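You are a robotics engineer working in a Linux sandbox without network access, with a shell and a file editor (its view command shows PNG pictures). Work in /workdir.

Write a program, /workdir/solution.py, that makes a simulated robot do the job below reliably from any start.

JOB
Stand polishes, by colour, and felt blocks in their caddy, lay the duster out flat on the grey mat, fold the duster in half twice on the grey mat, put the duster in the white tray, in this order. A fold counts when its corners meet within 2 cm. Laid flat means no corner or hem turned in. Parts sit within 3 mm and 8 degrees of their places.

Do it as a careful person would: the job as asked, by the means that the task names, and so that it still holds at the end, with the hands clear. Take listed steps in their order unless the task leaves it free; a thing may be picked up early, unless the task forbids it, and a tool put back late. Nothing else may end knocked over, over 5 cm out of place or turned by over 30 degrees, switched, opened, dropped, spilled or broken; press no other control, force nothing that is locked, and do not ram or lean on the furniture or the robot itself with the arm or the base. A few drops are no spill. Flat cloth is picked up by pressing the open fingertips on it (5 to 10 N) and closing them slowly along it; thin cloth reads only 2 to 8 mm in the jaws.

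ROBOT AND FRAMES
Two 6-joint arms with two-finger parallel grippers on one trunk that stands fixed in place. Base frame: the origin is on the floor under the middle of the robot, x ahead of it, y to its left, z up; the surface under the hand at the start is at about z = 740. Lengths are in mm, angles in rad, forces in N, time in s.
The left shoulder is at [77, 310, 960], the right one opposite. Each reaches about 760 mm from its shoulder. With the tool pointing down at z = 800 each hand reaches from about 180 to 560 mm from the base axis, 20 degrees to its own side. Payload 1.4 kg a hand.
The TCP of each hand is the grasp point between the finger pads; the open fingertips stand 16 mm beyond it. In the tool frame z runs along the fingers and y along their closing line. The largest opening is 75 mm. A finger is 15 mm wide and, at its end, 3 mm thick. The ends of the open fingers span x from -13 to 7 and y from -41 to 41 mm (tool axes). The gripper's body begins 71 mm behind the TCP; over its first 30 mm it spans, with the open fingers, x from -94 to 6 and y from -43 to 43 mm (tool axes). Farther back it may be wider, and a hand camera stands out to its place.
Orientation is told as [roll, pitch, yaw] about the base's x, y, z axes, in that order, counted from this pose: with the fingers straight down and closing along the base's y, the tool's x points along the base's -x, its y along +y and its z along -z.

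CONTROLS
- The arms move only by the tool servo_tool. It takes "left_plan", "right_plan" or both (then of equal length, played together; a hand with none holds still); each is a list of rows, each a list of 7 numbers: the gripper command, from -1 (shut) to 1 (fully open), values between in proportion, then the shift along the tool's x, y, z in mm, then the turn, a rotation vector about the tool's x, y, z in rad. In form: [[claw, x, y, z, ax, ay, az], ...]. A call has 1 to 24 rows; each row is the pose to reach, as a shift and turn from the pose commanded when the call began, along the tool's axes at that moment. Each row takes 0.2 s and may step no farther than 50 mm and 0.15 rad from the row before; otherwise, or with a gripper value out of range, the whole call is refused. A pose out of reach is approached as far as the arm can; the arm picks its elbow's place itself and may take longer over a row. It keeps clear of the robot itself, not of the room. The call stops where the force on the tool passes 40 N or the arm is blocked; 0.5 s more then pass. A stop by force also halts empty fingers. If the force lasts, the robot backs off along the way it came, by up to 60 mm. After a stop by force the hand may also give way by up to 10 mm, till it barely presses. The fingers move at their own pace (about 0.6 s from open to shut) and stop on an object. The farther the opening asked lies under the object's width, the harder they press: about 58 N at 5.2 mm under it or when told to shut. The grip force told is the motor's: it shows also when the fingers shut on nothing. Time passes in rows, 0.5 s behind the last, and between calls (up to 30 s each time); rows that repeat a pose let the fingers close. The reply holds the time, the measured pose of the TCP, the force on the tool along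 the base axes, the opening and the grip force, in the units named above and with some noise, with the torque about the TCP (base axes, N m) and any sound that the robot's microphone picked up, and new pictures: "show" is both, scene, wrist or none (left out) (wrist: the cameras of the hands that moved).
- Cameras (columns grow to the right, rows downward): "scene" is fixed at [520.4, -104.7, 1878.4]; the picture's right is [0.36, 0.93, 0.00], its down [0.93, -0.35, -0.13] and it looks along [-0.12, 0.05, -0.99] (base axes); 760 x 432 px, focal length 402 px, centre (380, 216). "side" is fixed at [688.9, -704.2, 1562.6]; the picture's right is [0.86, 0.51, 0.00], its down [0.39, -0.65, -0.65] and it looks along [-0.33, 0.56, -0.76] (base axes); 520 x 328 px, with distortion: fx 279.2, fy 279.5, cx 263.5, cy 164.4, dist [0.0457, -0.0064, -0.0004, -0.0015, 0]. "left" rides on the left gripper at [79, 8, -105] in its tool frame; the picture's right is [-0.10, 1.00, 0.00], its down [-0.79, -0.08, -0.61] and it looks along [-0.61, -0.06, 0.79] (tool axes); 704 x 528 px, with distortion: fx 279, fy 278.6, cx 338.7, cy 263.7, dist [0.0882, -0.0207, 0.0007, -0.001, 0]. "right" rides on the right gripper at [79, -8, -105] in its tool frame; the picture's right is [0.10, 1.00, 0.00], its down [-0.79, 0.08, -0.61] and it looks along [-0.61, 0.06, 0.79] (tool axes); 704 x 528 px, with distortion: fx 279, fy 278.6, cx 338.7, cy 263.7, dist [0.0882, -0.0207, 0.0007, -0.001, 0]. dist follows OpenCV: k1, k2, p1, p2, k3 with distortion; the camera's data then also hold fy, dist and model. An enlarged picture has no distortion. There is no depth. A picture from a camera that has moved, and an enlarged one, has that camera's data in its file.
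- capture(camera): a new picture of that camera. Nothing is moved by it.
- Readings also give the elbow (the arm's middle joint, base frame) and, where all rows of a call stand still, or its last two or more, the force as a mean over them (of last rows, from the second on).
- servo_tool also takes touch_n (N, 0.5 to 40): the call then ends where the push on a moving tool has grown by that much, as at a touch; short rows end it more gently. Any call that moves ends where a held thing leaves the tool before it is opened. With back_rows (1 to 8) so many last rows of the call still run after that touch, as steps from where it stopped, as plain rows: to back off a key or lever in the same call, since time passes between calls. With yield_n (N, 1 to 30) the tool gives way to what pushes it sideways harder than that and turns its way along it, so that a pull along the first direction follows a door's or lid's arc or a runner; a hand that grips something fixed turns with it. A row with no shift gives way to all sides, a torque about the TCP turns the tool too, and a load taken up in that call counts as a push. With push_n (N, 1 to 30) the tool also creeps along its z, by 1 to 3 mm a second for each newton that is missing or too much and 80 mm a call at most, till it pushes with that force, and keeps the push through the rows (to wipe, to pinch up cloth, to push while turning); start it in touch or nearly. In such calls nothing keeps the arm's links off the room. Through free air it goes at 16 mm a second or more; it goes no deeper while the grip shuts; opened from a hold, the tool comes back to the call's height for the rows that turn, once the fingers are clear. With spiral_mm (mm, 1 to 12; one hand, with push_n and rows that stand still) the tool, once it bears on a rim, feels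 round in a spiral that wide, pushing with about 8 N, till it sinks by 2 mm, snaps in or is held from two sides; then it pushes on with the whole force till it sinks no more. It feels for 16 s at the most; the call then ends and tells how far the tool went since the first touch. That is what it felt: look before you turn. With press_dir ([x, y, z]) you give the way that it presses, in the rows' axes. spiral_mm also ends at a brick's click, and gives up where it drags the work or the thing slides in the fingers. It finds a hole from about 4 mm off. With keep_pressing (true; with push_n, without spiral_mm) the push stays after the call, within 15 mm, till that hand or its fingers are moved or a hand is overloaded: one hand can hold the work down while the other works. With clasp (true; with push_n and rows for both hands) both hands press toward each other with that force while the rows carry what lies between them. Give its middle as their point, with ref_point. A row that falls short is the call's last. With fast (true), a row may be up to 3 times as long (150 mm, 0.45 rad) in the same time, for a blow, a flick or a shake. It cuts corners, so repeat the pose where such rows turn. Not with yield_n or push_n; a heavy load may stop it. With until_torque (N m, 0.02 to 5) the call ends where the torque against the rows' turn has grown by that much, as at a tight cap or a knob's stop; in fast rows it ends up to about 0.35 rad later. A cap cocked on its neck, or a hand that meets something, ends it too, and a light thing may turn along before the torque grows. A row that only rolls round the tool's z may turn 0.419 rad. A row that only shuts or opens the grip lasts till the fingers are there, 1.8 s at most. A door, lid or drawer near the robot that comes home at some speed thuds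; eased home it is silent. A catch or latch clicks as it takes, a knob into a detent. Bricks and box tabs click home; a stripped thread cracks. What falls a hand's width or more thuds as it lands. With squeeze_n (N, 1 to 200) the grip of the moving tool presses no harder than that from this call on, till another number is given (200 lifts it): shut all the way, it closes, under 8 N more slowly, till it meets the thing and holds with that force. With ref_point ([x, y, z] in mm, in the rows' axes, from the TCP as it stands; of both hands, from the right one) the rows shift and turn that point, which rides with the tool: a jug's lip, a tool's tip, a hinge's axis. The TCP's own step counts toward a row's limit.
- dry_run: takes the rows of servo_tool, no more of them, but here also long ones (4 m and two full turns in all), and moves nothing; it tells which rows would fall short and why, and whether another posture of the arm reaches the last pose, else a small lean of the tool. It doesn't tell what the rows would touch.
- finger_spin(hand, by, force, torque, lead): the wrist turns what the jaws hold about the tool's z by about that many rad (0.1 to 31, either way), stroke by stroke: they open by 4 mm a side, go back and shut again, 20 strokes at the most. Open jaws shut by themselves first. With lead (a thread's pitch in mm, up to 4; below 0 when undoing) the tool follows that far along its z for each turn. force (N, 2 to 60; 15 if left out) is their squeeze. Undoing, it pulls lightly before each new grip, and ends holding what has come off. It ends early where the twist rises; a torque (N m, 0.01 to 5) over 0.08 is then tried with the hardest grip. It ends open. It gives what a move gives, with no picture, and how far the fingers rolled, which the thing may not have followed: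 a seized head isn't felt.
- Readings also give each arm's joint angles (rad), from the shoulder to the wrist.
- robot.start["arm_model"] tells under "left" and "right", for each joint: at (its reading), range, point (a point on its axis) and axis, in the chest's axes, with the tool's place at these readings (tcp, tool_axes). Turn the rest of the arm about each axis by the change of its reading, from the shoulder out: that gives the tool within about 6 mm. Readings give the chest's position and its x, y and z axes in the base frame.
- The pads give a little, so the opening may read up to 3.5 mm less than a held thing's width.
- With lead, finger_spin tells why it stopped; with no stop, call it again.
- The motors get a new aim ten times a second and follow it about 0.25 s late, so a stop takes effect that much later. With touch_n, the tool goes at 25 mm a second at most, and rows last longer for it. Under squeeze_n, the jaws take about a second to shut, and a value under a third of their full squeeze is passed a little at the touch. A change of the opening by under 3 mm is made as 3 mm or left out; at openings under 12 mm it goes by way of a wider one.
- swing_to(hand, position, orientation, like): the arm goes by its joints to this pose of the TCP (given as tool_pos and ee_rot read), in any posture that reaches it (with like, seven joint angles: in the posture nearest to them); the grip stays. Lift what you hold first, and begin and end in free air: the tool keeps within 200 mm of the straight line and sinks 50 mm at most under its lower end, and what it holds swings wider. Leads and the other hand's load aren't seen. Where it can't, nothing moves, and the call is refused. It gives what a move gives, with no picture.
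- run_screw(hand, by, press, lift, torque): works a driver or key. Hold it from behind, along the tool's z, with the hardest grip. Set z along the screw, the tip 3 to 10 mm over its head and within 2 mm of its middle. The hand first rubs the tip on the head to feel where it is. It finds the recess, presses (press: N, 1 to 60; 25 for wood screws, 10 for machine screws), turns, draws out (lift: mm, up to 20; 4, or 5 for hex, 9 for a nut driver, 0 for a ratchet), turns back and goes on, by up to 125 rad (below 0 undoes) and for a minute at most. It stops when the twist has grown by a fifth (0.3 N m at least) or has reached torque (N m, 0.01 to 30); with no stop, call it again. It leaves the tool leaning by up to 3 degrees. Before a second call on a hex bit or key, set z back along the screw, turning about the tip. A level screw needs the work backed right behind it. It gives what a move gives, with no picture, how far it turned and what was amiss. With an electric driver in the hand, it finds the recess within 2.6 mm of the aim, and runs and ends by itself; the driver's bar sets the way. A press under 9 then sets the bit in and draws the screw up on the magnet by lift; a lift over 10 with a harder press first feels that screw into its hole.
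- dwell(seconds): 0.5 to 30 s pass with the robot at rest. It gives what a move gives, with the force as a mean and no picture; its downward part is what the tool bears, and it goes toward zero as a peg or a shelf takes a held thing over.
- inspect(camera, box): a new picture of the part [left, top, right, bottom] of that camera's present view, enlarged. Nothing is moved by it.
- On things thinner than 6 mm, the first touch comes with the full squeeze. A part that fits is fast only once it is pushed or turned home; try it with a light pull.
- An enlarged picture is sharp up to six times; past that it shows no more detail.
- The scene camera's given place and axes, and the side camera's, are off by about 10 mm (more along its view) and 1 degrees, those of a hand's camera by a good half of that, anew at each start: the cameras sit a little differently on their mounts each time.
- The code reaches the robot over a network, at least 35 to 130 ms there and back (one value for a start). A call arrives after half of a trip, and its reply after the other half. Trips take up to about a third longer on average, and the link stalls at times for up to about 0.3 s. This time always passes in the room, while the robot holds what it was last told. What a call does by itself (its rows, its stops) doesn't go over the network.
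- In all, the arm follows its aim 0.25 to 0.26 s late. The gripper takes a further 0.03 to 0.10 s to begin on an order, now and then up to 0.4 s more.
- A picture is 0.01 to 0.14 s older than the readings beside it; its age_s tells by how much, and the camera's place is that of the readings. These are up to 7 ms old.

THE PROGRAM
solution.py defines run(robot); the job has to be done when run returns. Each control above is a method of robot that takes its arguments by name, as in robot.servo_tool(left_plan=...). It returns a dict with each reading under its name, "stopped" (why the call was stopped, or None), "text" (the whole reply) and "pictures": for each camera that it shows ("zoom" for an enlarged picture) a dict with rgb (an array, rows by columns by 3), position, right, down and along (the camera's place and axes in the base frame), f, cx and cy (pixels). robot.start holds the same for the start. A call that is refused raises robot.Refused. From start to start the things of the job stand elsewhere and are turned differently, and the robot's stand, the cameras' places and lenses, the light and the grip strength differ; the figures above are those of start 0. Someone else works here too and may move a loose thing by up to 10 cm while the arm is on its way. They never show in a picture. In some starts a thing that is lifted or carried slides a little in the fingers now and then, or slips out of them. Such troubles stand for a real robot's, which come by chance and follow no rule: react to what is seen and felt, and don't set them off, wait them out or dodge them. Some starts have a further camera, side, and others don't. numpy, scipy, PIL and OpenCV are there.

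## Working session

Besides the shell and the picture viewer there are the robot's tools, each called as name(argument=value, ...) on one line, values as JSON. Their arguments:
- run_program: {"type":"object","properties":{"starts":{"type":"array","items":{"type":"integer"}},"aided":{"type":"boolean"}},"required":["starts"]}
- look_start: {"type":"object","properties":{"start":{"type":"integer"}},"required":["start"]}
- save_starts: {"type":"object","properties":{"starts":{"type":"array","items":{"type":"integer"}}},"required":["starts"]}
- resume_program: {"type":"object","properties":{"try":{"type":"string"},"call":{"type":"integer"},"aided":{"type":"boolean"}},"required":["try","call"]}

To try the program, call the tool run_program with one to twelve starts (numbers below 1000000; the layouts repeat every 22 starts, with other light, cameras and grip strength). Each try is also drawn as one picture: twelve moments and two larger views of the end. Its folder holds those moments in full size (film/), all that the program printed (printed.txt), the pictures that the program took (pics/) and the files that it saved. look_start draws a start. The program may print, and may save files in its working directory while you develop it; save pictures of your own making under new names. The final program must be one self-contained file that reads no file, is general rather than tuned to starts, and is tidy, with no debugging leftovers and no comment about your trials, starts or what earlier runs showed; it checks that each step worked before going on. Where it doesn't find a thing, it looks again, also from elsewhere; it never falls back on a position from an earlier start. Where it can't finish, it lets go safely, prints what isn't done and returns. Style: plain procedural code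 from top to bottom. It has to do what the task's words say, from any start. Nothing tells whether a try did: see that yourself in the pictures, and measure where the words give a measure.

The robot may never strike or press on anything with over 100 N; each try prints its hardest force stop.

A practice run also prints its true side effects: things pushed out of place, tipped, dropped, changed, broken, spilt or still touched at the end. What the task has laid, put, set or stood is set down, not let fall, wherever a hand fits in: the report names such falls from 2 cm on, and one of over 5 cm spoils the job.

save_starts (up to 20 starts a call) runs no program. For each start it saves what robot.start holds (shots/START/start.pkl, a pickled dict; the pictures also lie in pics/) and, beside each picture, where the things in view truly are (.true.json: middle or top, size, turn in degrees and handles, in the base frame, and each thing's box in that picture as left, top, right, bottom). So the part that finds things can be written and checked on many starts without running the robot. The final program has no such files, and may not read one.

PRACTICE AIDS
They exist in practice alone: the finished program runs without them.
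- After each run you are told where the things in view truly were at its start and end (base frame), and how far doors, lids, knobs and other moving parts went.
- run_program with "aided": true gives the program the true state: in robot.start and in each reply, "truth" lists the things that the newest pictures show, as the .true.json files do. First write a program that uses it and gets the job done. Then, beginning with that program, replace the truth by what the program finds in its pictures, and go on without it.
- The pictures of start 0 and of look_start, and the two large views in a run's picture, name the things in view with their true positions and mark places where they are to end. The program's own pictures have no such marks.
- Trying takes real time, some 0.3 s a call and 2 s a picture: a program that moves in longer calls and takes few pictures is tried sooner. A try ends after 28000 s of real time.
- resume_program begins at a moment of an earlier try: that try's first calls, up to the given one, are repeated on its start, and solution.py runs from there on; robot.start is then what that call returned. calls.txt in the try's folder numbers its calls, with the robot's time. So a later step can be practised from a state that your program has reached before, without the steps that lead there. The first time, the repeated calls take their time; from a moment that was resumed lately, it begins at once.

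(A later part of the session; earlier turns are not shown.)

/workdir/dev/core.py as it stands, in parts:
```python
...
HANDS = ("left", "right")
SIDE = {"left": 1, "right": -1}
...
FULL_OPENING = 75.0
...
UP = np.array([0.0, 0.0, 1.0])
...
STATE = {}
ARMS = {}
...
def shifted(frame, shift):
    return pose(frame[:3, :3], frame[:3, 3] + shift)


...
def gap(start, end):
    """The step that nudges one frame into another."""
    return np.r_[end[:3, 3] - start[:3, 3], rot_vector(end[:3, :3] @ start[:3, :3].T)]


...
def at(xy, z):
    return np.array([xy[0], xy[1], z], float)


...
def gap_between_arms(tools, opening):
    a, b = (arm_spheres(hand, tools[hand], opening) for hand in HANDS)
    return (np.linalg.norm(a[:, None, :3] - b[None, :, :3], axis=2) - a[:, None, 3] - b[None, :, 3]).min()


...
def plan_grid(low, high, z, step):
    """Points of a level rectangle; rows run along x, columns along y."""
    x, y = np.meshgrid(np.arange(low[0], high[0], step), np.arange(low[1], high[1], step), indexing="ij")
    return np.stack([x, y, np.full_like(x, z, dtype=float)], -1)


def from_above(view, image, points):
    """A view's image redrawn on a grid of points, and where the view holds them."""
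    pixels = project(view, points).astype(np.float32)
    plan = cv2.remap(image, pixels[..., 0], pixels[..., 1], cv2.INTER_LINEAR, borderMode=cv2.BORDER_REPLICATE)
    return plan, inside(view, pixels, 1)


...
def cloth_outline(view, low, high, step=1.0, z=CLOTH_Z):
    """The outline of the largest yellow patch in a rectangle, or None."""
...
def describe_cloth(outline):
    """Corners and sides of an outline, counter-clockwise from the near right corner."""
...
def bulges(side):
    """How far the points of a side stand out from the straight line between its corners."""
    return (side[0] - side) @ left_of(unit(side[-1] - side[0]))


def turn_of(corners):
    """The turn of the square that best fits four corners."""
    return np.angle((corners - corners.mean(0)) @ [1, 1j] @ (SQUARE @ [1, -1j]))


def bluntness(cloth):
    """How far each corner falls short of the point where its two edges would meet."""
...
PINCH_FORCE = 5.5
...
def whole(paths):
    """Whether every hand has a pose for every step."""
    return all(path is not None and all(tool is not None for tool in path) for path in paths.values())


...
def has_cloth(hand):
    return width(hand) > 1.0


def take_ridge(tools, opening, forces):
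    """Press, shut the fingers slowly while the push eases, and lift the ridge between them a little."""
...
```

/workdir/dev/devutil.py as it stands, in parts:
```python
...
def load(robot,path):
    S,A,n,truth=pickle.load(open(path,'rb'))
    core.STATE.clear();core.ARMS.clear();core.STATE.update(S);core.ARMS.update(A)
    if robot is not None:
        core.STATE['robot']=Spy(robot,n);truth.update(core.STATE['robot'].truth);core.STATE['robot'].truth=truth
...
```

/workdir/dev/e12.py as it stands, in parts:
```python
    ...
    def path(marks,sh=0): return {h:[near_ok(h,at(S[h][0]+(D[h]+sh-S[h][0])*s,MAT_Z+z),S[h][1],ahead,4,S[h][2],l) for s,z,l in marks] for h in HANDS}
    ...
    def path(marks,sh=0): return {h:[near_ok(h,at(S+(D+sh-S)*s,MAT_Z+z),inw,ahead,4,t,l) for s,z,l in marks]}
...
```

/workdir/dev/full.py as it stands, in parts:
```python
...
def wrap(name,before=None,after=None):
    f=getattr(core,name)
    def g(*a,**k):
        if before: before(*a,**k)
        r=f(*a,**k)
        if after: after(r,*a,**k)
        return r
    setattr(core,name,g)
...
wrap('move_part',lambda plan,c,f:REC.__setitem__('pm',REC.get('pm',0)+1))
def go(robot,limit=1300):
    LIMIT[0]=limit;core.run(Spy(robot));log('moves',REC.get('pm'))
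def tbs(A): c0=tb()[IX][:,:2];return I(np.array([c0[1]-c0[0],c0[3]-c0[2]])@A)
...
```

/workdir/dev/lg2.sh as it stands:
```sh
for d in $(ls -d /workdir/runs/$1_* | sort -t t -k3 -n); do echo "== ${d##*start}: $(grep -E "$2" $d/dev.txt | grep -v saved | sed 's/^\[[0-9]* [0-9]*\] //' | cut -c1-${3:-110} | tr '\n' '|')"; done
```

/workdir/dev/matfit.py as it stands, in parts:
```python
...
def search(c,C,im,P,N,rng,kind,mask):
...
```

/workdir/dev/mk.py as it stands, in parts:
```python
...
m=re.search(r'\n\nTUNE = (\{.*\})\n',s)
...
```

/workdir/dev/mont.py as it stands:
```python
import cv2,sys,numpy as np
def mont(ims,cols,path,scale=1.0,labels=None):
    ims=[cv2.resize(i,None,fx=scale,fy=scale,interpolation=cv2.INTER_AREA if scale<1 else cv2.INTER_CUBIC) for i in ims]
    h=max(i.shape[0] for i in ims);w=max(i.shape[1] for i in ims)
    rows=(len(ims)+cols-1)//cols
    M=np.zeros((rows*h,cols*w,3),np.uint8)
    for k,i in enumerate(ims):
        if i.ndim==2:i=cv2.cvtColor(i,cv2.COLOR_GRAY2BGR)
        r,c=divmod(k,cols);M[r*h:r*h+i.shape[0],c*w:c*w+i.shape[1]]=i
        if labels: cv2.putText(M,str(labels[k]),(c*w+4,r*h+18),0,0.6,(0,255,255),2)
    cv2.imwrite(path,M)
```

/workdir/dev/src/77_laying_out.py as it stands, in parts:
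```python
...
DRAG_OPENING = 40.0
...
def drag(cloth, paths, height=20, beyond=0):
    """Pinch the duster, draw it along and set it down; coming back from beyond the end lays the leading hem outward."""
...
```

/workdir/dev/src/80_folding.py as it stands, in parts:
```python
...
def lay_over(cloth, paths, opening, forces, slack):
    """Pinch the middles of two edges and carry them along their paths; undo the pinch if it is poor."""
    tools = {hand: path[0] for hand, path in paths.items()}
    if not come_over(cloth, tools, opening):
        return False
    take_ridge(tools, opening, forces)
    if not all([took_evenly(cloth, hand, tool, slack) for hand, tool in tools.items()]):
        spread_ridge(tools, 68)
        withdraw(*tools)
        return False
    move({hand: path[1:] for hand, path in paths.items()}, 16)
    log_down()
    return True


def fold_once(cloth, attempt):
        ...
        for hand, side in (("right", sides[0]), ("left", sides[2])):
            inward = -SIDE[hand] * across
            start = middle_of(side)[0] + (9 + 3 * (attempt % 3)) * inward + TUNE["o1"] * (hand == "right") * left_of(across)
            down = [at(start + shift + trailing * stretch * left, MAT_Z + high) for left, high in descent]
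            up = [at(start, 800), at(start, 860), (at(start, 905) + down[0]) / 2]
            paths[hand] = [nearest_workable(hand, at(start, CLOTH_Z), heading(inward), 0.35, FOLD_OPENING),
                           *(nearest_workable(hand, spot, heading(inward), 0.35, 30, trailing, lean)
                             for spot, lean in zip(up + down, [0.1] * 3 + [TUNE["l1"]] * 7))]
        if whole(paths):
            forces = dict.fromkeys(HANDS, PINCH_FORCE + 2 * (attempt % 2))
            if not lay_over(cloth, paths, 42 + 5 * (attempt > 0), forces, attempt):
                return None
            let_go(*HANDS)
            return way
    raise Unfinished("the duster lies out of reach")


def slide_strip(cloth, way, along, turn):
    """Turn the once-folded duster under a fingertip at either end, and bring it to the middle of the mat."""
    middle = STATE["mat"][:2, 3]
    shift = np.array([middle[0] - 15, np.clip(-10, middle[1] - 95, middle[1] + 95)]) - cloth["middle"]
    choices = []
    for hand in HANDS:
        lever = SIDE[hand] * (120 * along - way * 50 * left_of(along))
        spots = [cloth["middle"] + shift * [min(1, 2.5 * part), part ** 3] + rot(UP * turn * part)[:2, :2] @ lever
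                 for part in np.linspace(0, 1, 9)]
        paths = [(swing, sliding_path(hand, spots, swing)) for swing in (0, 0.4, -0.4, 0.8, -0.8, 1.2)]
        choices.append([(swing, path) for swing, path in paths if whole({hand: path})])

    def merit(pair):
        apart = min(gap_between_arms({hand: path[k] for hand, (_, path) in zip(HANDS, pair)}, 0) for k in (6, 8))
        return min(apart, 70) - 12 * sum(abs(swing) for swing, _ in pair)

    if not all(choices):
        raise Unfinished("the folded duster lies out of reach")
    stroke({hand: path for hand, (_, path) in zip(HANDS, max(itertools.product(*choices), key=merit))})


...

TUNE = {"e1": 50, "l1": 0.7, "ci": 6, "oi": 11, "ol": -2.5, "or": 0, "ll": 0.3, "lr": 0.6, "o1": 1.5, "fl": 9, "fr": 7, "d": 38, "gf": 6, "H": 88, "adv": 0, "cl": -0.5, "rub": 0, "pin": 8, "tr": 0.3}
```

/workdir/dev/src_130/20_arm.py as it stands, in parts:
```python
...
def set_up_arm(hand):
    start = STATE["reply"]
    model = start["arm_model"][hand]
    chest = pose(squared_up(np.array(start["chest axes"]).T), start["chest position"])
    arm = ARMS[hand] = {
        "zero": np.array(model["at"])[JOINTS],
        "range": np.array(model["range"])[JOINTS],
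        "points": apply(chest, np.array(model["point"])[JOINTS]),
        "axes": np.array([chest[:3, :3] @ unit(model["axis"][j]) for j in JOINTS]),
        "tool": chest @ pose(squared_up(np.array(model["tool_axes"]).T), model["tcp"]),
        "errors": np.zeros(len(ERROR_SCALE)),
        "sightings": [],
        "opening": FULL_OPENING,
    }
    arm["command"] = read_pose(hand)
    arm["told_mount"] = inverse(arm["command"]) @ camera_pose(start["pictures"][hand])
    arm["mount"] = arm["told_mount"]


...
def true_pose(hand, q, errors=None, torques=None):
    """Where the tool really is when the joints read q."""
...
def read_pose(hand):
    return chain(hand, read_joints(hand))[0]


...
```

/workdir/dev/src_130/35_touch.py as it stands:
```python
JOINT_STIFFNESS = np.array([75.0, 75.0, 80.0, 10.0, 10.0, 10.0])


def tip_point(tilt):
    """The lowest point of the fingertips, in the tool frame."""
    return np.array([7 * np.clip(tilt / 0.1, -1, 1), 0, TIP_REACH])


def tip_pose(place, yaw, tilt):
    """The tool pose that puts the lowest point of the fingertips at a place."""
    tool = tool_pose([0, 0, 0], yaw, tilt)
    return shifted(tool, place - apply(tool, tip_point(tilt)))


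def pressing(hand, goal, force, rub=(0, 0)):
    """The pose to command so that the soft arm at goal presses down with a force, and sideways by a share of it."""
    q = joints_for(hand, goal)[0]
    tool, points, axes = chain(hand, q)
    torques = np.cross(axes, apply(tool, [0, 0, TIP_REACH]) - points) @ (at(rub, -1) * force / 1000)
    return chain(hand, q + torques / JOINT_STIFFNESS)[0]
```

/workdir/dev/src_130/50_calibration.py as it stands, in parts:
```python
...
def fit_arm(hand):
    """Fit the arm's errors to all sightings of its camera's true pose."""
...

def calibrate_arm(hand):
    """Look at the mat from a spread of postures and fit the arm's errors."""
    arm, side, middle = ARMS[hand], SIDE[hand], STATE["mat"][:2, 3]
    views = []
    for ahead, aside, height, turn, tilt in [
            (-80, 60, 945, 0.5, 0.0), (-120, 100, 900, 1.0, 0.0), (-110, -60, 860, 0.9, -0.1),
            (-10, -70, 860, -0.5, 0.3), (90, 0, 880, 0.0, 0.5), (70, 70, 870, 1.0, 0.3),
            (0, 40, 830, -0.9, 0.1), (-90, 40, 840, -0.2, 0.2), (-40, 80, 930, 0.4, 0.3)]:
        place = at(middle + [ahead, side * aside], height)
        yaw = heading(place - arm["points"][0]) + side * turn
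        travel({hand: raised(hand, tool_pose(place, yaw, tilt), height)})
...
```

```bash
cd /workdir/dev; cat > ed.py <<'E'
import re
def sub(f,a,b):
    s=open('src/'+f).read();assert s.count(a)==1,(f,a,s.count(a));open('src/'+f,'w').write(s.replace(a,b))
def cut(f,name,new=''):
    t=open('src/'+f).read()+'\n\nX';m=re.search(r'def %s\(.*?\n\n\n(?=\S)'%name,t,re.S);t=t[:m.start()]+(new+'\n\n\n' if new else '')+t[m.end():];open('src/'+f,'w').write(t[:-1].rstrip('\n')+'\n')
def app(f,t): open('src/'+f,'a').write(t)
E
python3 - <<'E'
from ed import *
s=open('src/50_calibration.py').read().rstrip('\n')+'''


def centre_frame():
    """Shift the common frame, first set by the scene camera, so that the arms' feet stand where they are told to."""
    back = -at(np.mean([arm["errors"][9:11] for arm in ARMS.values()], axis=0), 0)
    STATE["mat"] = shifted(STATE["mat"], back)
    for view in [STATE["scene"], *(sighting for arm in ARMS.values() for sighting in arm["sightings"])]:
        view["pose"] = shifted(view["pose"], back)
    for arm in ARMS.values():
        arm["errors"][9:12] += back
''';open('src/50_calibration.py','w').write(s)
sub('90_run.py','''        calibrate_arm(hand)
''','''        calibrate_arm(hand)
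    centre_frame()
''')
sub('20_arm.py','''        "opening": FULL_OPENING,
''','''        "opening": FULL_OPENING,
        "friction": 0.0,
''')
sub('35_touch.py','''@ (at(rub, -1) * force / 1000)''','''@ (at(rub, -1) * force - UP * ARMS[hand]["friction"]) / 1000''')
F='80_folding.py'
sub(F,'''    take_ridge(tools, opening, forces)
    if not all(''','''    take_ridge(tools, opening, forces)
    for hand in tools:
        if not has_cloth(hand):
            ARMS[hand]["friction"] = min(ARMS[hand]["friction"] + 3, 9)
    if not all(''')
sub(F,'''    """Pinch the middles of two edges and carry them along their paths; undo the pinch if it is poor."""''','''    """Pinch the middles of two edges and carry them along their paths; undo the pinch if it is poor.

    An empty pinch is put down to friction in the joints, and that hand presses harder from then on.
    """''')
sub(F,'''            forces = dict.fromkeys(HANDS, PINCH_FORCE + 2 * (attempt % 2))
''','''            forces = dict.fromkeys(HANDS, PINCH_FORCE + attempt % 2)
''')
sub(F,'np.array([middle[0] - 15, np.clip','np.array([np.clip(445, middle[0] - 15, middle[0] + 20), np.clip')
sub(F,'lever = SIDE[hand] * (120 * along','lever = SIDE[hand] * (112 * along')
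sub(F,'"oi": 11','"oi": 8')
F='77_laying_out.py'
sub(F,'''        if whole(paths):
            return drag(cloth, paths, 34, 14)''','''        if whole(paths) and gap_between_arms({hand: path[0] for hand, path in paths.items()}, DRAG_OPENING) > 25:
            return drag(cloth, paths, 34, 14)''')
s=open('full.py').read().replace("def go(robot,limit=1300):\n    LIMIT[0]=limit;","def go(robot,limit=1150):\n    LIMIT[0]=limit;")
s+='''
def log_lag(hand): pass
def a_cal(r): log('FRAME',I(STATE['mat'][:2,3]-STATE['robot'].truth['grey mat']['top'][:2]))
wrap('calibrate',None,a_cal)
def a_settle(r,aims,*a): REC['lag']={h:gap(read_pose(h),ARMS[h]['command'])[2] for h in aims}
wrap('settle',None,a_settle)
wrap('lay_over',None,lambda r,*a:None)
def a_ridge(r,tools,opening,forces):
    if opening>41: log('LAG',*['%s%.0f'%(h[0],REC['lag'][h]) for h in tools])
wrap('take_ridge',None,a_ridge)
'''
open('full.py','w').write(s)
E
python3 mk.py; python3 - <<'E'
import sys;sys.path.insert(0,'/workdir/dev')
from full import *
load(None,'/workdir/runs/125_start230/cal.pkl');q=np.array([0,.7,1.6,.7,1.57,0]);a=true_pose('left',q)[:3,3]-STATE['mat'][:3,3];core.centre_frame();print(STATE['mat'][:3,3],true_pose('left',q)[:3,3]-STATE['mat'][:3,3]-a);core.fit_arm('left');print(true_pose('left',q)[:3,3]-STATE['mat'][:3,3]-a)
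E
grep -n "BENCH_Z =\|MAT_Z =" src/*.py; rm -rf lock; mkdir lock; cat > ../solution.py <<'E'
import sys; sys.path.insert(0,'/workdir/dev')
from full import *
@guarded
def run(robot):
    v=[{'oi':8},{'oi':8},{'oi':6}]*4
    import os
    for k in range(12):
        try: os.mkdir('/workdir/dev/lock/%d'%k);break
        except FileExistsError: continue
    core.TUNE.update(v[k]);log('VAR',v[k]);go(robot)
E
```

```text
2268 lines; dup set() unused [] undefined set()
[411.9 173.3 742. ] [0. 0. 0.]
[-0.  -0.1  0. ]
src/00_head.py:20:BENCH_Z = 740.0
src/00_head.py:21:MAT_Z = 742.0
```

run_program(starts=[220,230,231,233,238,240,241,245,247,248,249,257], aided=true)

```text
start 220: the program ran to its end; ended at 1059 s after 585 calls; force stops 0; side effects: none; picture: runs/132_start220/film.png
truly, at the start (base frame, mm): polish caddy middle [556.0, 348.0, 757.0], turned 83.0 degrees; coarse polish middle [439.0, 284.0, 786.0], turned -103.0 degrees; medium polish middle [328.0, 224.0, 786.0], turned -22.0 degrees; fine polish middle [454.0, 396.0, 786.0], turned 95.0 degrees; felt block middle [388.0, 392.0, 772.0], turned 153.0 degrees; felt block middle [422.0, 205.0, 772.0], turned 134.0 degrees; duster middle [405.0, -380.0, 750.0], its own corners [[315.0, -250.0, 741.0], [282.0, -456.0, 741.0], [477.0, -502.0, 741.0], [502.0, -267.0, 741.0]], 52% lying open; grey mat top [475.0, -30.0, 742.0], turned -90.0 degrees; white tray top [663.0, -394.0, 744.0], turned -77.0 degrees
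truly, at the end (base frame, mm): polish caddy middle [556.0, 348.0, 757.0], turned 85.0 degrees; coarse polish middle [547.0, 258.0, 794.0], turned 137.0 degrees; medium polish middle [552.0, 310.0, 794.0], turned 17.0 degrees; fine polish middle [558.0, 361.0, 794.0], turned 149.0 degrees; felt block middle [566.0, 446.0, 780.0], turned 85.0 degrees; felt block middle [562.0, 407.0, 780.0], turned -95.0 degrees; duster middle [370.0, -127.0, 755.0], its own corners [[379.0, -37.0, 769.0], [416.0, -113.0, 743.0], [501.0, -40.0, 743.0], [319.0, -151.0, 799.0]], 34% lying open; grey mat top [475.0, -30.0, 742.0], turned -90.0 degrees; white tray top [663.0, -394.0, 744.0], turned -77.0 degrees
Stopped: the duster will not lie flat. Not done: lay the duster out and fold it in half; fold it in half again; put it in the tray.

start 230: the program ran to its end; ended at 658 s after 372 calls; force stops 0; side effects: none; picture: runs/132_start230/film.png
truly, at the start (base frame, mm): polish caddy middle [523.0, 510.0, 757.0], turned 108.0 degrees; coarse polish middle [406.0, 521.0, 786.0], turned -124.0 degrees; medium polish middle [302.0, 413.0, 786.0], turned 31.0 degrees; fine polish middle [270.0, 577.0, 786.0], turned -176.0 degrees; felt block middle [363.0, 642.0, 772.0], turned 42.0 degrees; felt block middle [380.0, 422.0, 772.0], turned -103.0 degrees; duster middle [345.0, -246.0, 741.0], its own corners [[189.0, -90.0, 735.0], [191.0, -389.0, 735.0], [493.0, -395.0, 741.0], [492.0, -95.0, 742.0]], 100% lying open; grey mat top [425.0, 170.0, 742.0], turned -90.0 degrees; white tray top [604.0, -192.0, 744.0], turned -94.0 degrees; tray middle [604.0, -192.0, 752.0], turned -94.0 degrees
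truly, at the end (base frame, mm): polish caddy middle [523.0, 510.0, 757.0], turned 108.0 degrees; coarse polish middle [551.0, 423.0, 794.0], turned 148.0 degrees; medium polish middle [535.0, 472.0, 794.0], turned -11.0 degrees; fine polish middle [519.0, 521.0, 794.0], turned -144.0 degrees; felt block middle [505.0, 566.0, 780.0], turned 108.0 degrees; felt block middle [492.0, 603.0, 780.0], turned -72.0 degrees; duster middle [599.0, -203.0, 749.0], its own corners [[681.0, -144.0, 745.0], [676.0, -136.0, 749.0], [670.0, -129.0, 747.0], [667.0, -130.0, 746.0]], 27% lying open; grey mat top [425.0, 170.0, 742.0], turned -90.0 degrees; white tray top [604.0, -192.0, 744.0], turned -94.0 degrees
Done: the caddy is stocked and the duster lies in the tray, folded twice.

start 231: the program ran to its end; ended at 1164 s after 648 calls; force stops 1, the hardest at 40 N; side effects: none; picture: runs/132_start231/film.png
truly, at the start (base frame, mm): polish caddy middle [552.0, 415.0, 757.0], turned 69.0 degrees; coarse polish middle [384.0, 261.0, 786.0], turned 53.0 degrees; medium polish middle [501.0, 232.0, 786.0], turned 94.0 degrees; fine polish middle [396.0, 328.0, 786.0], turned -80.0 degrees; felt block middle [312.0, 366.0, 772.0], turned 100.0 degrees; felt block middle [329.0, 229.0, 772.0], turned 177.0 degrees; duster middle [390.0, -365.0, 740.0], its own corners [[238.0, -207.0, 728.0], [237.0, -509.0, 727.0], [537.0, -516.0, 741.0], [538.0, -214.0, 744.0]], 100% lying open; grey mat top [475.0, -30.0, 742.0], turned -90.0 degrees; white tray top [663.0, -352.0, 744.0], turned -90.0 degrees
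truly, at the end (base frame, mm): polish caddy middle [552.0, 415.0, 757.0], turned 69.0 degrees; coarse polish middle [520.0, 331.0, 794.0], turned 123.0 degrees; medium polish middle [538.0, 379.0, 794.0], turned 118.0 degrees; fine polish middle [557.0, 428.0, 794.0], turned -25.0 degrees; felt block middle [574.0, 470.0, 780.0], turned 69.0 degrees; felt block middle [588.0, 507.0, 780.0], turned 69.0 degrees; duster middle [464.0, -18.0, 743.0], its own corners [[314.0, 136.0, 743.0], [312.0, -164.0, 743.0], [613.0, -158.0, 743.0], [598.0, 137.0, 744.0]], 99% lying open; grey mat top [475.0, -30.0, 742.0], turned -90.0 degrees; white tray top [663.0, -352.0, 744.0], turned -90.0 degrees
Stopped: dev time limit. Not done: lay the duster out and fold it in half; fold it in half again; put it in the tray.

start 233: the program ran to its end; ended at 753 s after 439 calls; force stops 0; side effects: none; picture: runs/132_start233/film.png
truly, at the start (base frame, mm): polish caddy middle [567.0, 471.0, 757.0], turned -22.0 degrees; coarse polish middle [391.0, 424.0, 786.0], turned -89.0 degrees; medium polish middle [312.0, 363.0, 786.0], turned 55.0 degrees; fine polish middle [367.0, 517.0, 786.0], turned 176.0 degrees; felt block middle [309.0, 620.0, 772.0], turned -163.0 degrees; felt block middle [398.0, 362.0, 772.0], turned -94.0 degrees; duster middle [399.0, -208.0, 741.0], its own corners [[242.0, -52.0, 737.0], [244.0, -354.0, 738.0], [547.0, -358.0, 741.0], [545.0, -56.0, 746.0]], 100% lying open; grey mat top [475.0, 120.0, 742.0], turned -90.0 degrees; white tray top [679.0, -205.0, 744.0], turned -79.0 degrees
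truly, at the end (base frame, mm): polish caddy middle [567.0, 471.0, 757.0], turned -22.0 degrees; coarse polish middle [482.0, 506.0, 794.0], turned -126.0 degrees; medium polish middle [530.0, 486.0, 794.0], turned 18.0 degrees; fine polish middle [579.0, 466.0, 794.0], turned 139.0 degrees; felt block middle [658.0, 435.0, 780.0], turned 158.0 degrees; felt block middle [622.0, 450.0, 780.0], turned 158.0 degrees; duster middle [677.0, -215.0, 752.0], its own corners [[731.0, -138.0, 745.0], [734.0, -128.0, 748.0], [741.0, -126.0, 745.0], [716.0, -137.0, 746.0]], 26% lying open; grey mat top [475.0, 120.0, 742.0], turned -90.0 degrees; white tray top [679.0, -205.0, 744.0], turned -79.0 degrees
Done: the caddy is stocked and the duster lies in the tray, folded twice.

start 238: the program ran to its end; ended at 695 s after 403 calls; force stops 1, the hardest at 46 N; side effects: none; picture: runs/132_start238/film.png
truly, at the start (base frame, mm): polish caddy middle [598.0, 387.0, 757.0], turned -85.0 degrees; coarse polish middle [466.0, 411.0, 786.0], turned -77.0 degrees; medium polish middle [405.0, 300.0, 786.0], turned 83.0 degrees; fine polish middle [352.0, 486.0, 786.0], turned -5.0 degrees; felt block middle [362.0, 367.0, 772.0], turned 119.0 degrees; felt block middle [344.0, 255.0, 772.0], turned -66.0 degrees; duster middle [389.0, -354.0, 740.0], its own corners [[240.0, -191.0, 733.0], [240.0, -492.0, 715.0], [530.0, -511.0, 741.0], [542.0, -209.0, 742.0]], 100% lying open; grey mat top [475.0, 20.0, 742.0], turned -90.0 degrees; white tray top [656.0, -315.0, 744.0], turned -89.0 degrees
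truly, at the end (base frame, mm): polish caddy middle [596.0, 387.0, 757.0], turned -86.0 degrees; coarse polish middle [590.0, 477.0, 794.0], turned -28.0 degrees; medium polish middle [593.0, 426.0, 794.0], turned 98.0 degrees; fine polish middle [598.0, 373.0, 794.0], turned 41.0 degrees; felt block middle [604.0, 289.0, 780.0], turned 94.0 degrees; felt block middle [601.0, 328.0, 780.0], turned -86.0 degrees; duster middle [381.0, 23.0, 750.0], its own corners [[409.0, -103.0, 743.0], [368.0, -112.0, 745.0], [516.0, 83.0, 743.0], [449.0, 38.0, 743.0]], 39% lying open; grey mat top [475.0, 20.0, 742.0], turned -90.0 degrees; white tray top [656.0, -315.0, 744.0], turned -89.0 degrees
Stopped: the second fold is askew. Not done: fold it in half again; put it in the tray.

start 240: the program ran to its end; ended at 737 s after 431 calls; force stops 0; side effects: none; picture: runs/132_start240/film.png
truly, at the start (base frame, mm): polish caddy middle [510.0, 441.0, 757.0], turned 81.0 degrees; coarse polish middle [333.0, 326.0, 786.0], turned -57.0 degrees; medium polish middle [416.0, 314.0, 786.0], turned -75.0 degrees; fine polish middle [377.0, 472.0, 786.0], turned -98.0 degrees; felt block middle [301.0, 494.0, 772.0], turned 177.0 degrees; felt block middle [365.0, 392.0, 772.0], turned -94.0 degrees; duster middle [405.0, -280.0, 750.0], its own corners [[315.0, -150.0, 741.0], [282.0, -356.0, 741.0], [477.0, -402.0, 741.0], [502.0, -167.0, 741.0]], 52% lying open; grey mat top [475.0, 70.0, 742.0], turned -90.0 degrees; white tray top [665.0, -265.0, 744.0], turned -79.0 degrees
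truly, at the end (base frame, mm): polish caddy middle [510.0, 441.0, 757.0], turned 81.0 degrees; coarse polish middle [496.0, 350.0, 794.0], turned 53.0 degrees; medium polish middle [503.0, 402.0, 794.0], turned -70.0 degrees; fine polish middle [512.0, 453.0, 794.0], turned -62.0 degrees; felt block middle [520.0, 499.0, 780.0], turned -99.0 degrees; felt block middle [526.0, 537.0, 780.0], turned -99.0 degrees; duster middle [655.0, -267.0, 751.0], its own corners [[715.0, -182.0, 745.0], [705.0, -179.0, 747.0], [700.0, -176.0, 746.0], [693.0, -182.0, 746.0]], 26% lying open; grey mat top [475.0, 70.0, 742.0], turned -90.0 degrees; white tray top [665.0, -265.0, 744.0], turned -79.0 degrees
Done: the caddy is stocked and the duster lies in the tray, folded twice.

start 241: the program ran to its end; ended at 722 s after 431 calls; force stops 0; side effects: none; picture: runs/132_start241/film.png
truly, at the start (base frame, mm): polish caddy middle [594.0, 418.0, 757.0], turned -104.0 degrees; coarse polish middle [464.0, 419.0, 786.0], turned 169.0 degrees; medium polish middle [420.0, 329.0, 786.0], turned 76.0 degrees; fine polish middle [451.0, 487.0, 786.0], turned 2.0 degrees; felt block middle [331.0, 392.0, 772.0], turned 52.0 degrees; felt block middle [325.0, 323.0, 772.0], turned 74.0 degrees; duster middle [389.0, -311.0, 741.0], its own corners [[238.0, -152.0, 730.0], [238.0, -452.0, 721.0], [534.0, -463.0, 741.0], [536.0, -165.0, 753.0]], 100% lying open; grey mat top [475.0, 70.0, 742.0], turned -90.0 degrees; white tray top [662.0, -274.0, 744.0], turned -72.0 degrees; tray middle [662.0, -274.0, 752.0], turned -72.0 degrees
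truly, at the end (base frame, mm): polish caddy middle [594.0, 418.0, 757.0], turned -104.0 degrees; coarse polish middle [617.0, 506.0, 794.0], turned -145.0 degrees; medium polish middle [603.0, 456.0, 794.0], turned 107.0 degrees; fine polish middle [590.0, 405.0, 794.0], turned 33.0 degrees; felt block middle [570.0, 323.0, 780.0], turned 75.0 degrees; felt block middle [579.0, 361.0, 780.0], turned 75.0 degrees; duster middle [662.0, -277.0, 748.0], its own corners [[723.0, -190.0, 745.0], [707.0, -190.0, 750.0], [707.0, -186.0, 748.0], [707.0, -188.0, 747.0]], 28% lying open; grey mat top [475.0, 70.0, 742.0], turned -90.0 degrees; white tray top [662.0, -274.0, 744.0], turned -72.0 degrees
Done: the caddy is stocked and the duster lies in the tray, folded twice.

start 245: the program ran to its end; ended at 893 s after 490 calls; force stops 0; side effects: none; picture: runs/132_start245/film.png
truly, at the start (base frame, mm): polish caddy middle [589.0, 420.0, 757.0], turned 112.0 degrees; coarse polish middle [455.0, 392.0, 786.0], turned -70.0 degrees; medium polish middle [458.0, 278.0, 787.0], turned 126.0 degrees; fine polish middle [385.0, 570.0, 786.0], turned -64.0 degrees; felt block middle [318.0, 472.0, 772.0], turned 108.0 degrees; felt block middle [353.0, 387.0, 772.0], turned -59.0 degrees; duster middle [388.0, -279.0, 740.0], its own corners [[237.0, -125.0, 720.0], [238.0, -426.0, 728.0], [538.0, -427.0, 741.0], [533.0, -125.0, 742.0]], 100% lying open; grey mat top [475.0, 70.0, 742.0], turned -90.0 degrees; white tray top [687.0, -272.0, 744.0], turned -82.0 degrees
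truly, at the end (base frame, mm): polish caddy middle [588.0, 420.0, 757.0], turned 113.0 degrees; coarse polish middle [622.0, 337.0, 794.0], turned -137.0 degrees; medium polish middle [603.0, 385.0, 794.0], turned 132.0 degrees; fine polish middle [583.0, 432.0, 794.0], turned -162.0 degrees; felt block middle [565.0, 474.0, 780.0], turned 112.0 degrees; felt block middle [550.0, 511.0, 780.0], turned -68.0 degrees; duster middle [496.0, 158.0, 747.0], its own corners [[292.0, 228.0, 743.0], [456.0, -25.0, 743.0], [677.0, 118.0, 746.0], [535.0, 229.0, 754.0]], 72% lying open; grey mat top [475.0, 70.0, 742.0], turned -90.0 degrees; white tray top [687.0, -272.0, 744.0], turned -82.0 degrees
Stopped: the duster will not lie flat. Not done: lay the duster out and fold it in half; fold it in half again; put it in the tray.

start 247: the program ran to its end; ended at 734 s after 430 calls; force stops 0; side effects: none; picture: runs/132_start247/film.png
truly, at the start (base frame, mm): polish caddy middle [496.0, 501.0, 757.0], turned -97.0 degrees; coarse polish middle [398.0, 559.0, 786.0], turned 70.0 degrees; medium polish middle [373.0, 433.0, 786.0], turned 101.0 degrees; fine polish middle [336.0, 500.0, 786.0], turned -142.0 degrees; felt block middle [281.0, 608.0, 772.0], turned -58.0 degrees; felt block middle [265.0, 412.0, 772.0], turned -84.0 degrees; duster middle [357.0, -162.0, 741.0], its own corners [[203.0, -3.0, 741.0], [199.0, -304.0, 741.0], [503.0, -314.0, 741.0], [506.0, -14.0, 744.0]], 100% lying open; grey mat top [425.0, 170.0, 742.0], turned -90.0 degrees; white tray top [615.0, -155.0, 744.0], turned -88.0 degrees; tray middle [615.0, -155.0, 752.0], turned -88.0 degrees
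truly, at the end (base frame, mm): polish caddy middle [495.0, 501.0, 757.0], turned -97.0 degrees; coarse polish middle [506.0, 591.0, 794.0], turned 108.0 degrees; medium polish middle [500.0, 540.0, 794.0], turned 93.0 degrees; fine polish middle [494.0, 488.0, 794.0], turned -88.0 degrees; felt block middle [488.0, 443.0, 780.0], turned -97.0 degrees; felt block middle [483.0, 404.0, 780.0], turned -97.0 degrees; duster middle [614.0, -148.0, 753.0], its own corners [[672.0, -73.0, 745.0], [675.0, -77.0, 749.0], [668.0, -62.0, 747.0], [666.0, -65.0, 745.0]], 27% lying open; grey mat top [425.0, 170.0, 742.0], turned -90.0 degrees; white tray top [615.0, -155.0, 744.0], turned -88.0 degrees
Done: the caddy is stocked and the duster lies in the tray, folded twice.

start 248: the program ran to its end; ended at 701 s after 410 calls; force stops 0; side effects: none; picture: runs/132_start248/film.png
truly, at the start (base frame, mm): polish caddy middle [581.0, 400.0, 757.0], turned -66.0 degrees; coarse polish middle [392.0, 336.0, 786.0], turned -116.0 degrees; medium polish middle [459.0, 255.0, 786.0], turned 37.0 degrees; fine polish middle [301.0, 363.0, 786.0], turned -175.0 degrees; felt block middle [372.0, 416.0, 772.0], turned 16.0 degrees; felt block middle [301.0, 259.0, 772.0], turned -130.0 degrees; duster middle [392.0, -308.0, 740.0], its own corners [[246.0, -142.0, 737.0], [239.0, -443.0, 716.0], [530.0, -468.0, 741.0], [548.0, -166.0, 744.0]], 100% lying open; grey mat top [475.0, 20.0, 742.0], turned -90.0 degrees; white tray top [673.0, -306.0, 744.0], turned -85.0 degrees
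truly, at the end (base frame, mm): polish caddy middle [581.0, 400.0, 757.0], turned -66.0 degrees; coarse polish middle [544.0, 483.0, 794.0], turned -17.0 degrees; medium polish middle [564.0, 436.0, 794.0], turned 45.0 degrees; fine polish middle [586.0, 388.0, 794.0], turned 73.0 degrees; felt block middle [605.0, 346.0, 780.0], turned -66.0 degrees; felt block middle [621.0, 310.0, 780.0], turned -66.0 degrees; duster middle [671.0, -313.0, 748.0], its own corners [[751.0, -236.0, 745.0], [729.0, -240.0, 750.0], [727.0, -230.0, 748.0], [736.0, -234.0, 748.0]], 28% lying open; grey mat top [475.0, 20.0, 742.0], turned -90.0 degrees; white tray top [673.0, -306.0, 744.0], turned -85.0 degrees
Done: the caddy is stocked and the duster lies in the tray, folded twice.

start 249: the program ran to its end; ended at 607 s after 349 calls; force stops 0; side effects: none; picture: runs/132_start249/film.png
truly, at the start (base frame, mm): polish caddy middle [581.0, 479.0, 757.0], turned -109.0 degrees; coarse polish middle [408.0, 454.0, 786.0], turned 50.0 degrees; medium polish middle [449.0, 345.0, 786.0], turned 28.0 degrees; fine polish middle [425.0, 568.0, 786.0], turned 168.0 degrees; felt block middle [321.0, 576.0, 772.0], turned 9.0 degrees; felt block middle [315.0, 399.0, 772.0], turned 22.0 degrees; duster middle [399.0, -238.0, 742.0], its own corners [[263.0, -64.0, 743.0], [237.0, -363.0, 718.0], [529.0, -403.0, 741.0], [562.0, -117.0, 741.0]], 100% lying open; grey mat top [475.0, 120.0, 742.0], turned -90.0 degrees; white tray top [671.0, -224.0, 744.0], turned -64.0 degrees
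truly, at the end (base frame, mm): polish caddy middle [580.0, 479.0, 757.0], turned -109.0 degrees; coarse polish middle [610.0, 565.0, 794.0], turned 75.0 degrees; medium polish middle [592.0, 517.0, 794.0], turned 53.0 degrees; fine polish middle [388.0, 188.0, 788.0], turned 75.0 degrees; felt block middle [548.0, 386.0, 780.0], turned 71.0 degrees; felt block middle [561.0, 424.0, 780.0], turned 71.0 degrees; duster middle [399.0, -238.0, 742.0], its own corners [[263.0, -64.0, 743.0], [237.0, -363.0, 718.0], [529.0, -403.0, 741.0], [562.0, -117.0, 741.0]], 100% lying open; grey mat top [475.0, 120.0, 742.0], turned -90.0 degrees; white tray top [671.0, -224.0, 744.0], turned -64.0 degrees
Stopped: not all of the polishes and felt blocks stand in the caddy. Not done: stand the polishes and felt blocks in the caddy; lay the duster out and fold it in half; fold it in half again; put it in the tray.

start 257: the program ran to its end; ended at 791 s after 441 calls; force stops 0; side effects: none; picture: runs/132_start257/film.png
truly, at the start (base frame, mm): polish caddy middle [541.0, 361.0, 757.0], turned 87.0 degrees; coarse polish middle [432.0, 414.0, 786.0], turned -63.0 degrees; medium polish middle [353.0, 265.0, 786.0], turned 44.0 degrees; fine polish middle [367.0, 396.0, 786.0], turned 45.0 degrees; felt block middle [357.0, 524.0, 772.0], turned 155.0 degrees; felt block middle [280.0, 295.0, 772.0], turned 79.0 degrees; duster middle [352.0, -344.0, 741.0], its own corners [[195.0, -187.0, 740.0], [196.0, -489.0, 740.0], [500.0, -494.0, 741.0], [499.0, -192.0, 742.0]], 100% lying open; grey mat top [425.0, 20.0, 742.0], turned -90.0 degrees; white tray top [654.0, -319.0, 744.0], turned -93.0 degrees
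truly, at the end (base frame, mm): polish caddy middle [540.0, 360.0, 757.0], turned 87.0 degrees; coarse polish middle [535.0, 270.0, 794.0], turned -140.0 degrees; medium polish middle [538.0, 322.0, 794.0], turned 42.0 degrees; fine polish middle [541.0, 373.0, 794.0], turned 102.0 degrees; felt block middle [544.0, 420.0, 780.0], turned -93.0 degrees; felt block middle [546.0, 459.0, 780.0], turned -93.0 degrees; duster middle [652.0, -322.0, 749.0], its own corners [[739.0, -260.0, 745.0], [722.0, -260.0, 750.0], [724.0, -249.0, 747.0], [726.0, -253.0, 747.0]], 28% lying open; grey mat top [425.0, 20.0, 742.0], turned -90.0 degrees; white tray top [654.0, -319.0, 744.0], turned -93.0 degrees
Done: the caddy is stocked and the duster lies in the tray, folded twice.
```

```bash
cd /workdir/dev; sh lg2.sh 132 'VAR|FRAME|LAY|TURN|EMPTY|LAG|F2|CL|TR|STOP|EXC|\] S ' 66 | sed "s/VAR {'oi': \([0-9]*\)}/oi\1/; s/ True//g"; grep -h "force on" ../runs/132_*/dev.txt | cut -c1-40,130-420
```

```text
== 220: [- 0] oi8|FRAME [-3, 2]|
== 230: [- 0] oi6|FRAME [-13, 4]|LAY lp 0.981|LAG r-3 l-1|TURN 1.61|TURN 0.03|LAG l-3 r-2|S [8, 6] TF -13,-14 5,-7 -2,-12 =19 W (2.2, 3.1)|F2 -13,-13 2,-7 -6,-12 =18|SL  1.7 0.7 0.0 0.1 CL -11,-16 4,-7 -3,-10 =19 3.0 hands 2|TR -13,-15 1,-3 -5,-9 =20 box [[-94, -74], [65, 80]] tray [0, 0]|
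== 231: [- 0] oi8|FRAME [-14, 0]|LAY lldppppppppp 0.949|LAG r18 l-0|EMPTY right|LAY ppp 0.961|LAG r2 l-3|EMPTY right|LAY pp 0.968|LAG r31 l-20|EMPTY right|EMPTY left|LAY p 0.973|LAG r-1 l-4|EMPTY right|LAY ppp 0.964|LAG r-4 l-1|EMPTY right|
== 233: [- 0] oi6|FRAME [-3, 0]|LAY ldpp 0.983|LAG r-4 l-1|TURN 1.59|TURN 0.04|LAG l-3 r-5|S [0, 0] BF -7,-12 4,-21 2,-11 =21 W (1.7, 2.3)|F2 -7,-13 4,-22 2,-12 =22|SL  1.9 0.9 0.0 0.0 0.0 CL -5,-15 6,-20 3,-11 =21 2.9 hands 2|TR -4,-15 6,-27 5,-19 =27 box [[-89, -77], [76, 84]] tray [0, 0]|
== 238: [- 0] oi8|FRAME [23, 0]|LAY ldp 0.981|LAG r1 l-2|TURN 1.59|TURN 0.06|LAG l-3 r2|EMPTY right|LAG l-2 r-11|S [47, 28] TF 19,-137 67,70 -29,-164 =253 W (2.1, 2.1)|S [49, 24] TF 8,-140 67,64 -41,-163 =252|S [1, 1] TN -32,-143 63,49 -72,-146 =237|F2 -31,-143 64,49 -71,-155 =245|
== 240: [- 0] oi6|FRAME [-6, -2]|LAY ldppp 0.945|LAG r-3 l-2|TURN 1.57|TURN 0.03|LAG l-5 r-4|S [22, 15] TN -18,-26 5,-11 -3,-16 =31 W (2.0, 4.1)|S [8, 7] TN -6,-19 2,-11 -4,-15 =20|F2 -7,-19 2,-11 -4,-15 =21|SL  2.0 1.0 0.0 0.0 0.0 CL -2,-23 5,-10 1,-14 =23 3.1 hands 2|TR -4,-22 5,-8 1,-12 =22 box [[-75, -69], [78, 91]] tray [0, 0]|
== 241: [- 0] oi8|FRAME [-7, -1]|LAY ldp 0.980|LAG r-1 l-1|TURN 1.60|TURN -0.02|LAG l-3 r1|S [30, 19] TN -24,-23 5,-5 -2,-7 =34 W (1.8, 5.0)|S [11, 9] TN -7,-14 3,-6 -2,-6 =16|S [11, 11] TN -7,-13 2,-4 -3,-6 =15|F2 -7,-13 3,-4 -2,-6 =15|SL  2.1 1.0 0.0 -0.0 -0.0 CL -4,-16 4,-3 -2,-4 =17 2.8 hands 2|TR -7,-15 2,-1 -2,1 =16 box [[-86, -84], [72, 76]] tray [0, 0]|
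== 245: [- 0] oi8|FRAME [-10, -2]|
== 247: [- 0] oi8|FRAME [10, -3]|LAY ldp 0.979|LAG r-11 l-4|TURN 1.59|TURN 0.05|LAG l-4 r-8|LAG l-6 r-9|S [8, 4] TF -7,-3 3,-16 -4,-19 =20 W (1.9, 4.6)|F2 -7,-3 4,-16 -3,-19 =19|SL  1.7 0.6 0.1 -0.0 -0.0 CL -6,-9 6,-7 0,-8 =12 9.5 hands 2|TR -8,-6 3,-2 -12,-9 =17 box [[-82, -74], [88, 85]] tray [0, 0]|
== 248: [- 0] oi8|FRAME [-1, -1]|LAY ldp 0.973|LAG r-4 l-2|TURN 1.63|TURN 0.03|LAG l-4 r-2|S [16, 15] TN -17,-16 4,10 -5,12 =34 W (3.8, 5.0)|S [10, 19] TN -5,-12 6,8 -3,10 =24|S [10, 18] TN -4,-12 8,8 -2,10 =23|F2 -4,-12 7,7 -2,10 =22|SL  1.9 0.9 0.0 0.0 CL -3,-16 5,9 -2,9 =26 2.9 hands 2|TR -3,-15 5,9 -5,7 =25 box [[-89, -84], [67, 86]] tray [0, 0]|
== 249: [- 0] oi6|FRAME [-2, -3]|
== 257: [- 0] oi8|FRAME [-7, -1]|LAY ldppp 0.963|LAG r-2 l-2|TURN 1.60|TURN -0.03|LAG l-0 r-3|S [13, 13] TN -8,-11 4,2 -4,-5 =18 W (3.0, 2.7)|S [11, 14] TN -5,-12 5,1 -2,-4 =16|S [11, 13] TN -5,-12 6,1 -1,-3 =17|F2 -6,-12 5,1 -2,-3 =17|SL  1.7 0.6 0.0 0.0 CL -3,-14 4,2 -10,2 =18 3.3 hands 2|TR -6,-13 4,2 -7,4 =19 box [[-86, -83], [71, 78]] tray [0, 0]|
[550 973] call 550 servo_tool stopped: iom after the stop); the commanded pose is now the measured one [[0.225, 0.853, 0.0, 1.511, 0.291, 1.597, 0.003]] [] [('right', [554.6, -191.2, 767.8], [-0.4, -0.1, 1.1])] ['stroke', 'press_down', 'move', 'follow']
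[246 407] call 246 servo_tool stopped: irom after the stop); the commanded pose is now the measured one [[1.131, -0.197, 0.0, 1.775, 1.229, 1.534, -0.15]] [] [('right', [167.6, -72.4, 1035.6], [-0.4, -4.2, -2.6])] ['withdraw', 'park', 'travel', 'follow']
```

```bash
cd /workdir/dev; cat > zs.py <<'E'
import sys;sys.path.insert(0,'.')
from full import *
import json,glob
from PIL import Image
from mont import *
ims=[];lab=[]
for r in sys.argv[1].split(','):
    load(None,'../runs/%s/stocked.pkl'%r);m=STATE['mat'][:2,3];n0=[int(l[1:].split()[0]) for l in open('../runs/%s/dev.txt'%r) if 'stocked' in l][0]
    fs=[f for f in sorted(glob.glob('../runs/%s/pics/*zoom.png'%r)) if int(f.split('/')[-1][:3])>n0+int(sys.argv[4]) ][:int(sys.argv[2])]
    for f in fs:
        v=dict(json.load(open(f[:-4]+'.json')),rgb=np.array(Image.open(f).convert('RGB')));v['pose']=STATE['scene']['pose']
        im,ok=from_above(v,v['rgb'],plan_grid(m-[300,520],m+[260,240],743,4));ims.append((im*ok[...,None])[...,::-1].astype(np.uint8));lab.append(r[-3:]+' '+f.split('/')[-1][:3])
mont(ims,int(sys.argv[3]),'/workdir/out/a.png',1,lab)
E
python3 zs.py 132_start220,132_start245 18 6 0; grep -h call ../runs/132_start2{20,45}/dev.txt | cut -c1-200 | sed 's/servo_tool stopped: *//; s/out of reach, approached as far as the arm can//' | head -20
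```

```text
[521 923] call 521 in row 4 (left hand): the arm was blocked (hand on the other arm); the commanded pose is now the measured one [[0.77, 1.138, 0.0, 0.909, 0.59, 1.508, -0.023]] []
[522 924] call 522 in row 1 (left hand): the arm was blocked (arm near the other arm); the commanded pose is now the measured one [[0.768, 1.14, 0.0, 0.908, 0.593, 1.508, -0.023]] 
[523 925] call 523 [] ['left hand : row 3 (row 3: the arm would meet the other arm; short by 5.0 mm and 0.0 rad)'] [] 
```

View /workdir/out/a.png

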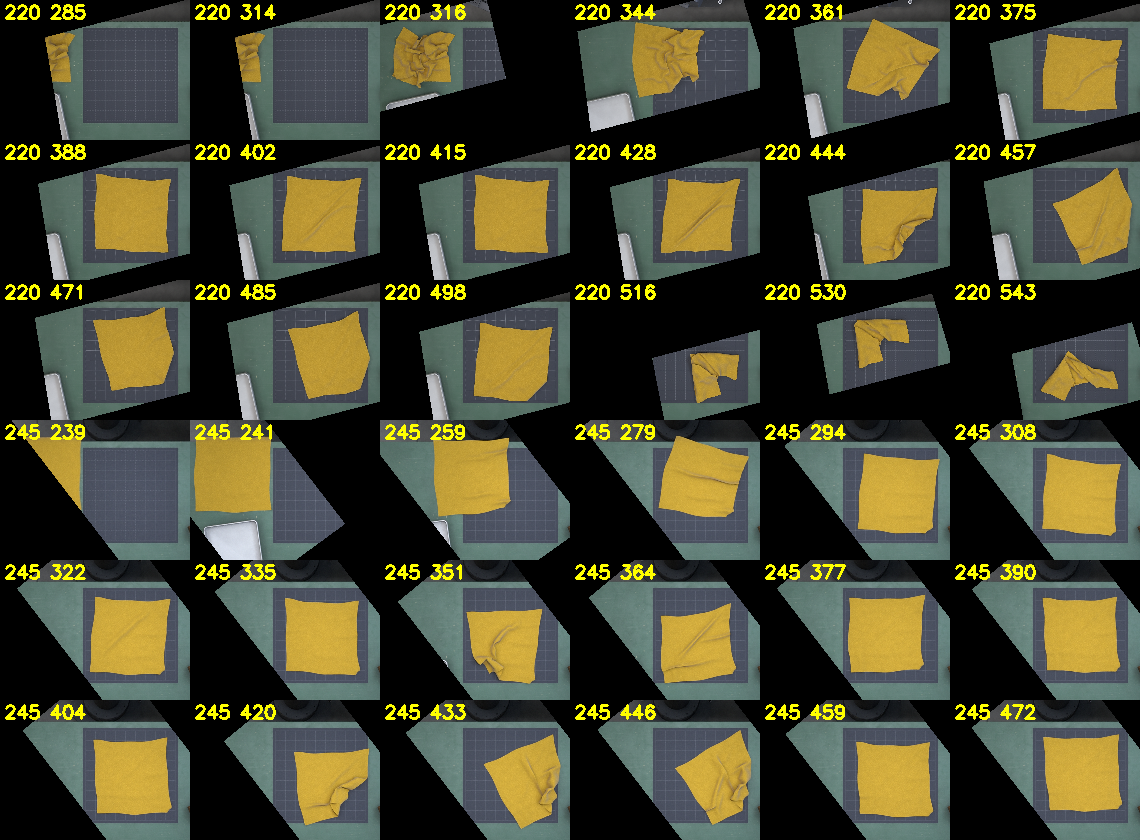

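```bash
cd /workdir/dev; cat > zc.py <<'E'
import sys;sys.path.insert(0,'.')
from full import *
import json,glob
from PIL import Image
from mont import *
ims=[];lab=[]
for r,ks in (('132_start220',(344,375,388,402,415)),('132_start245',(259,279,294,335,472))):
    load(None,'../runs/%s/stocked.pkl'%r);m=STATE['mat'][:2,3]
    for k in ks:
        f='../runs/%s/pics/%d_zoom.png'%(r,k);v=dict(json.load(open(f[:-4]+'.json')),rgb=np.array(Image.open(f).convert('RGB')));v['pose']=STATE['scene']['pose']
        d=describe_cloth(cloth_outline(v,m-[300,520],m+260));c=d['corners'];print(r[-3:],k,I(np.linalg.norm(c-np.roll(c,-1,0),axis=1)),I(np.linalg.norm(c[:2]-c[2:],axis=1)),I(bluntness(d)),'%.3f'%(d['area']/9e4),I([np.abs(bulges(s)).max() for s in d['sides']]),'%.2f'%turn_of(c))
        im,ok=from_above(v,v['rgb'],plan_grid(c[2]-[75,75],c[2]+[35,35],743,.5));ims.append((im*ok[...,None])[...,::-1].astype(np.uint8));lab.append(r[-3:]+' %d'%k)
mont(ims,5,'/workdir/out/a.png',1,lab)
E
python3 zc.py
```

```text
220 344 [298, 234, 201, 275] [332, 371] [2, 1, 0, 2] 0.690 [20, 38, 16, 17] 0.01
220 375 [298, 291, 272, 296] [403, 414] [1, 1, 3, 1] 0.914 [11, 8, 20, 7] -0.06
220 388 [297, 288, 288, 296] [422, 405] [2, 0, 0, 0] 0.922 [7, 6, 11, 11] -0.04
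220 402 [297, 291, 291, 294] [402, 427] [0, 2, 2, 0] 0.916 [6, 4, 11, 13] -0.05
220 415 [296, 288, 287, 294] [422, 402] [1, 0, 1, 1] 0.908 [6, 6, 12, 13] -0.03
245 259 [303, 289, 253, 300] [389, 419] [1, 2, 11, 0] 0.935 [10, 23, 11, 8] 0.09
245 279 [292, 270, 254, 299] [376, 411] [7, 2, 14, 1] 0.905 [15, 13, 20, 7] -0.25
245 294 [298, 294, 275, 301] [401, 424] [0, 1, 14, 2] 0.967 [6, 19, 6, 8] -0.07
245 335 [286, 277, 293, 293] [413, 399] [2, 0, 14, 2] 0.895 [5, 6, 17, 13] -0.03
245 472 [289, 271, 294, 299] [410, 406] [1, 2, 13, 1] 0.925 [6, 10, 15, 12] 0.04
```

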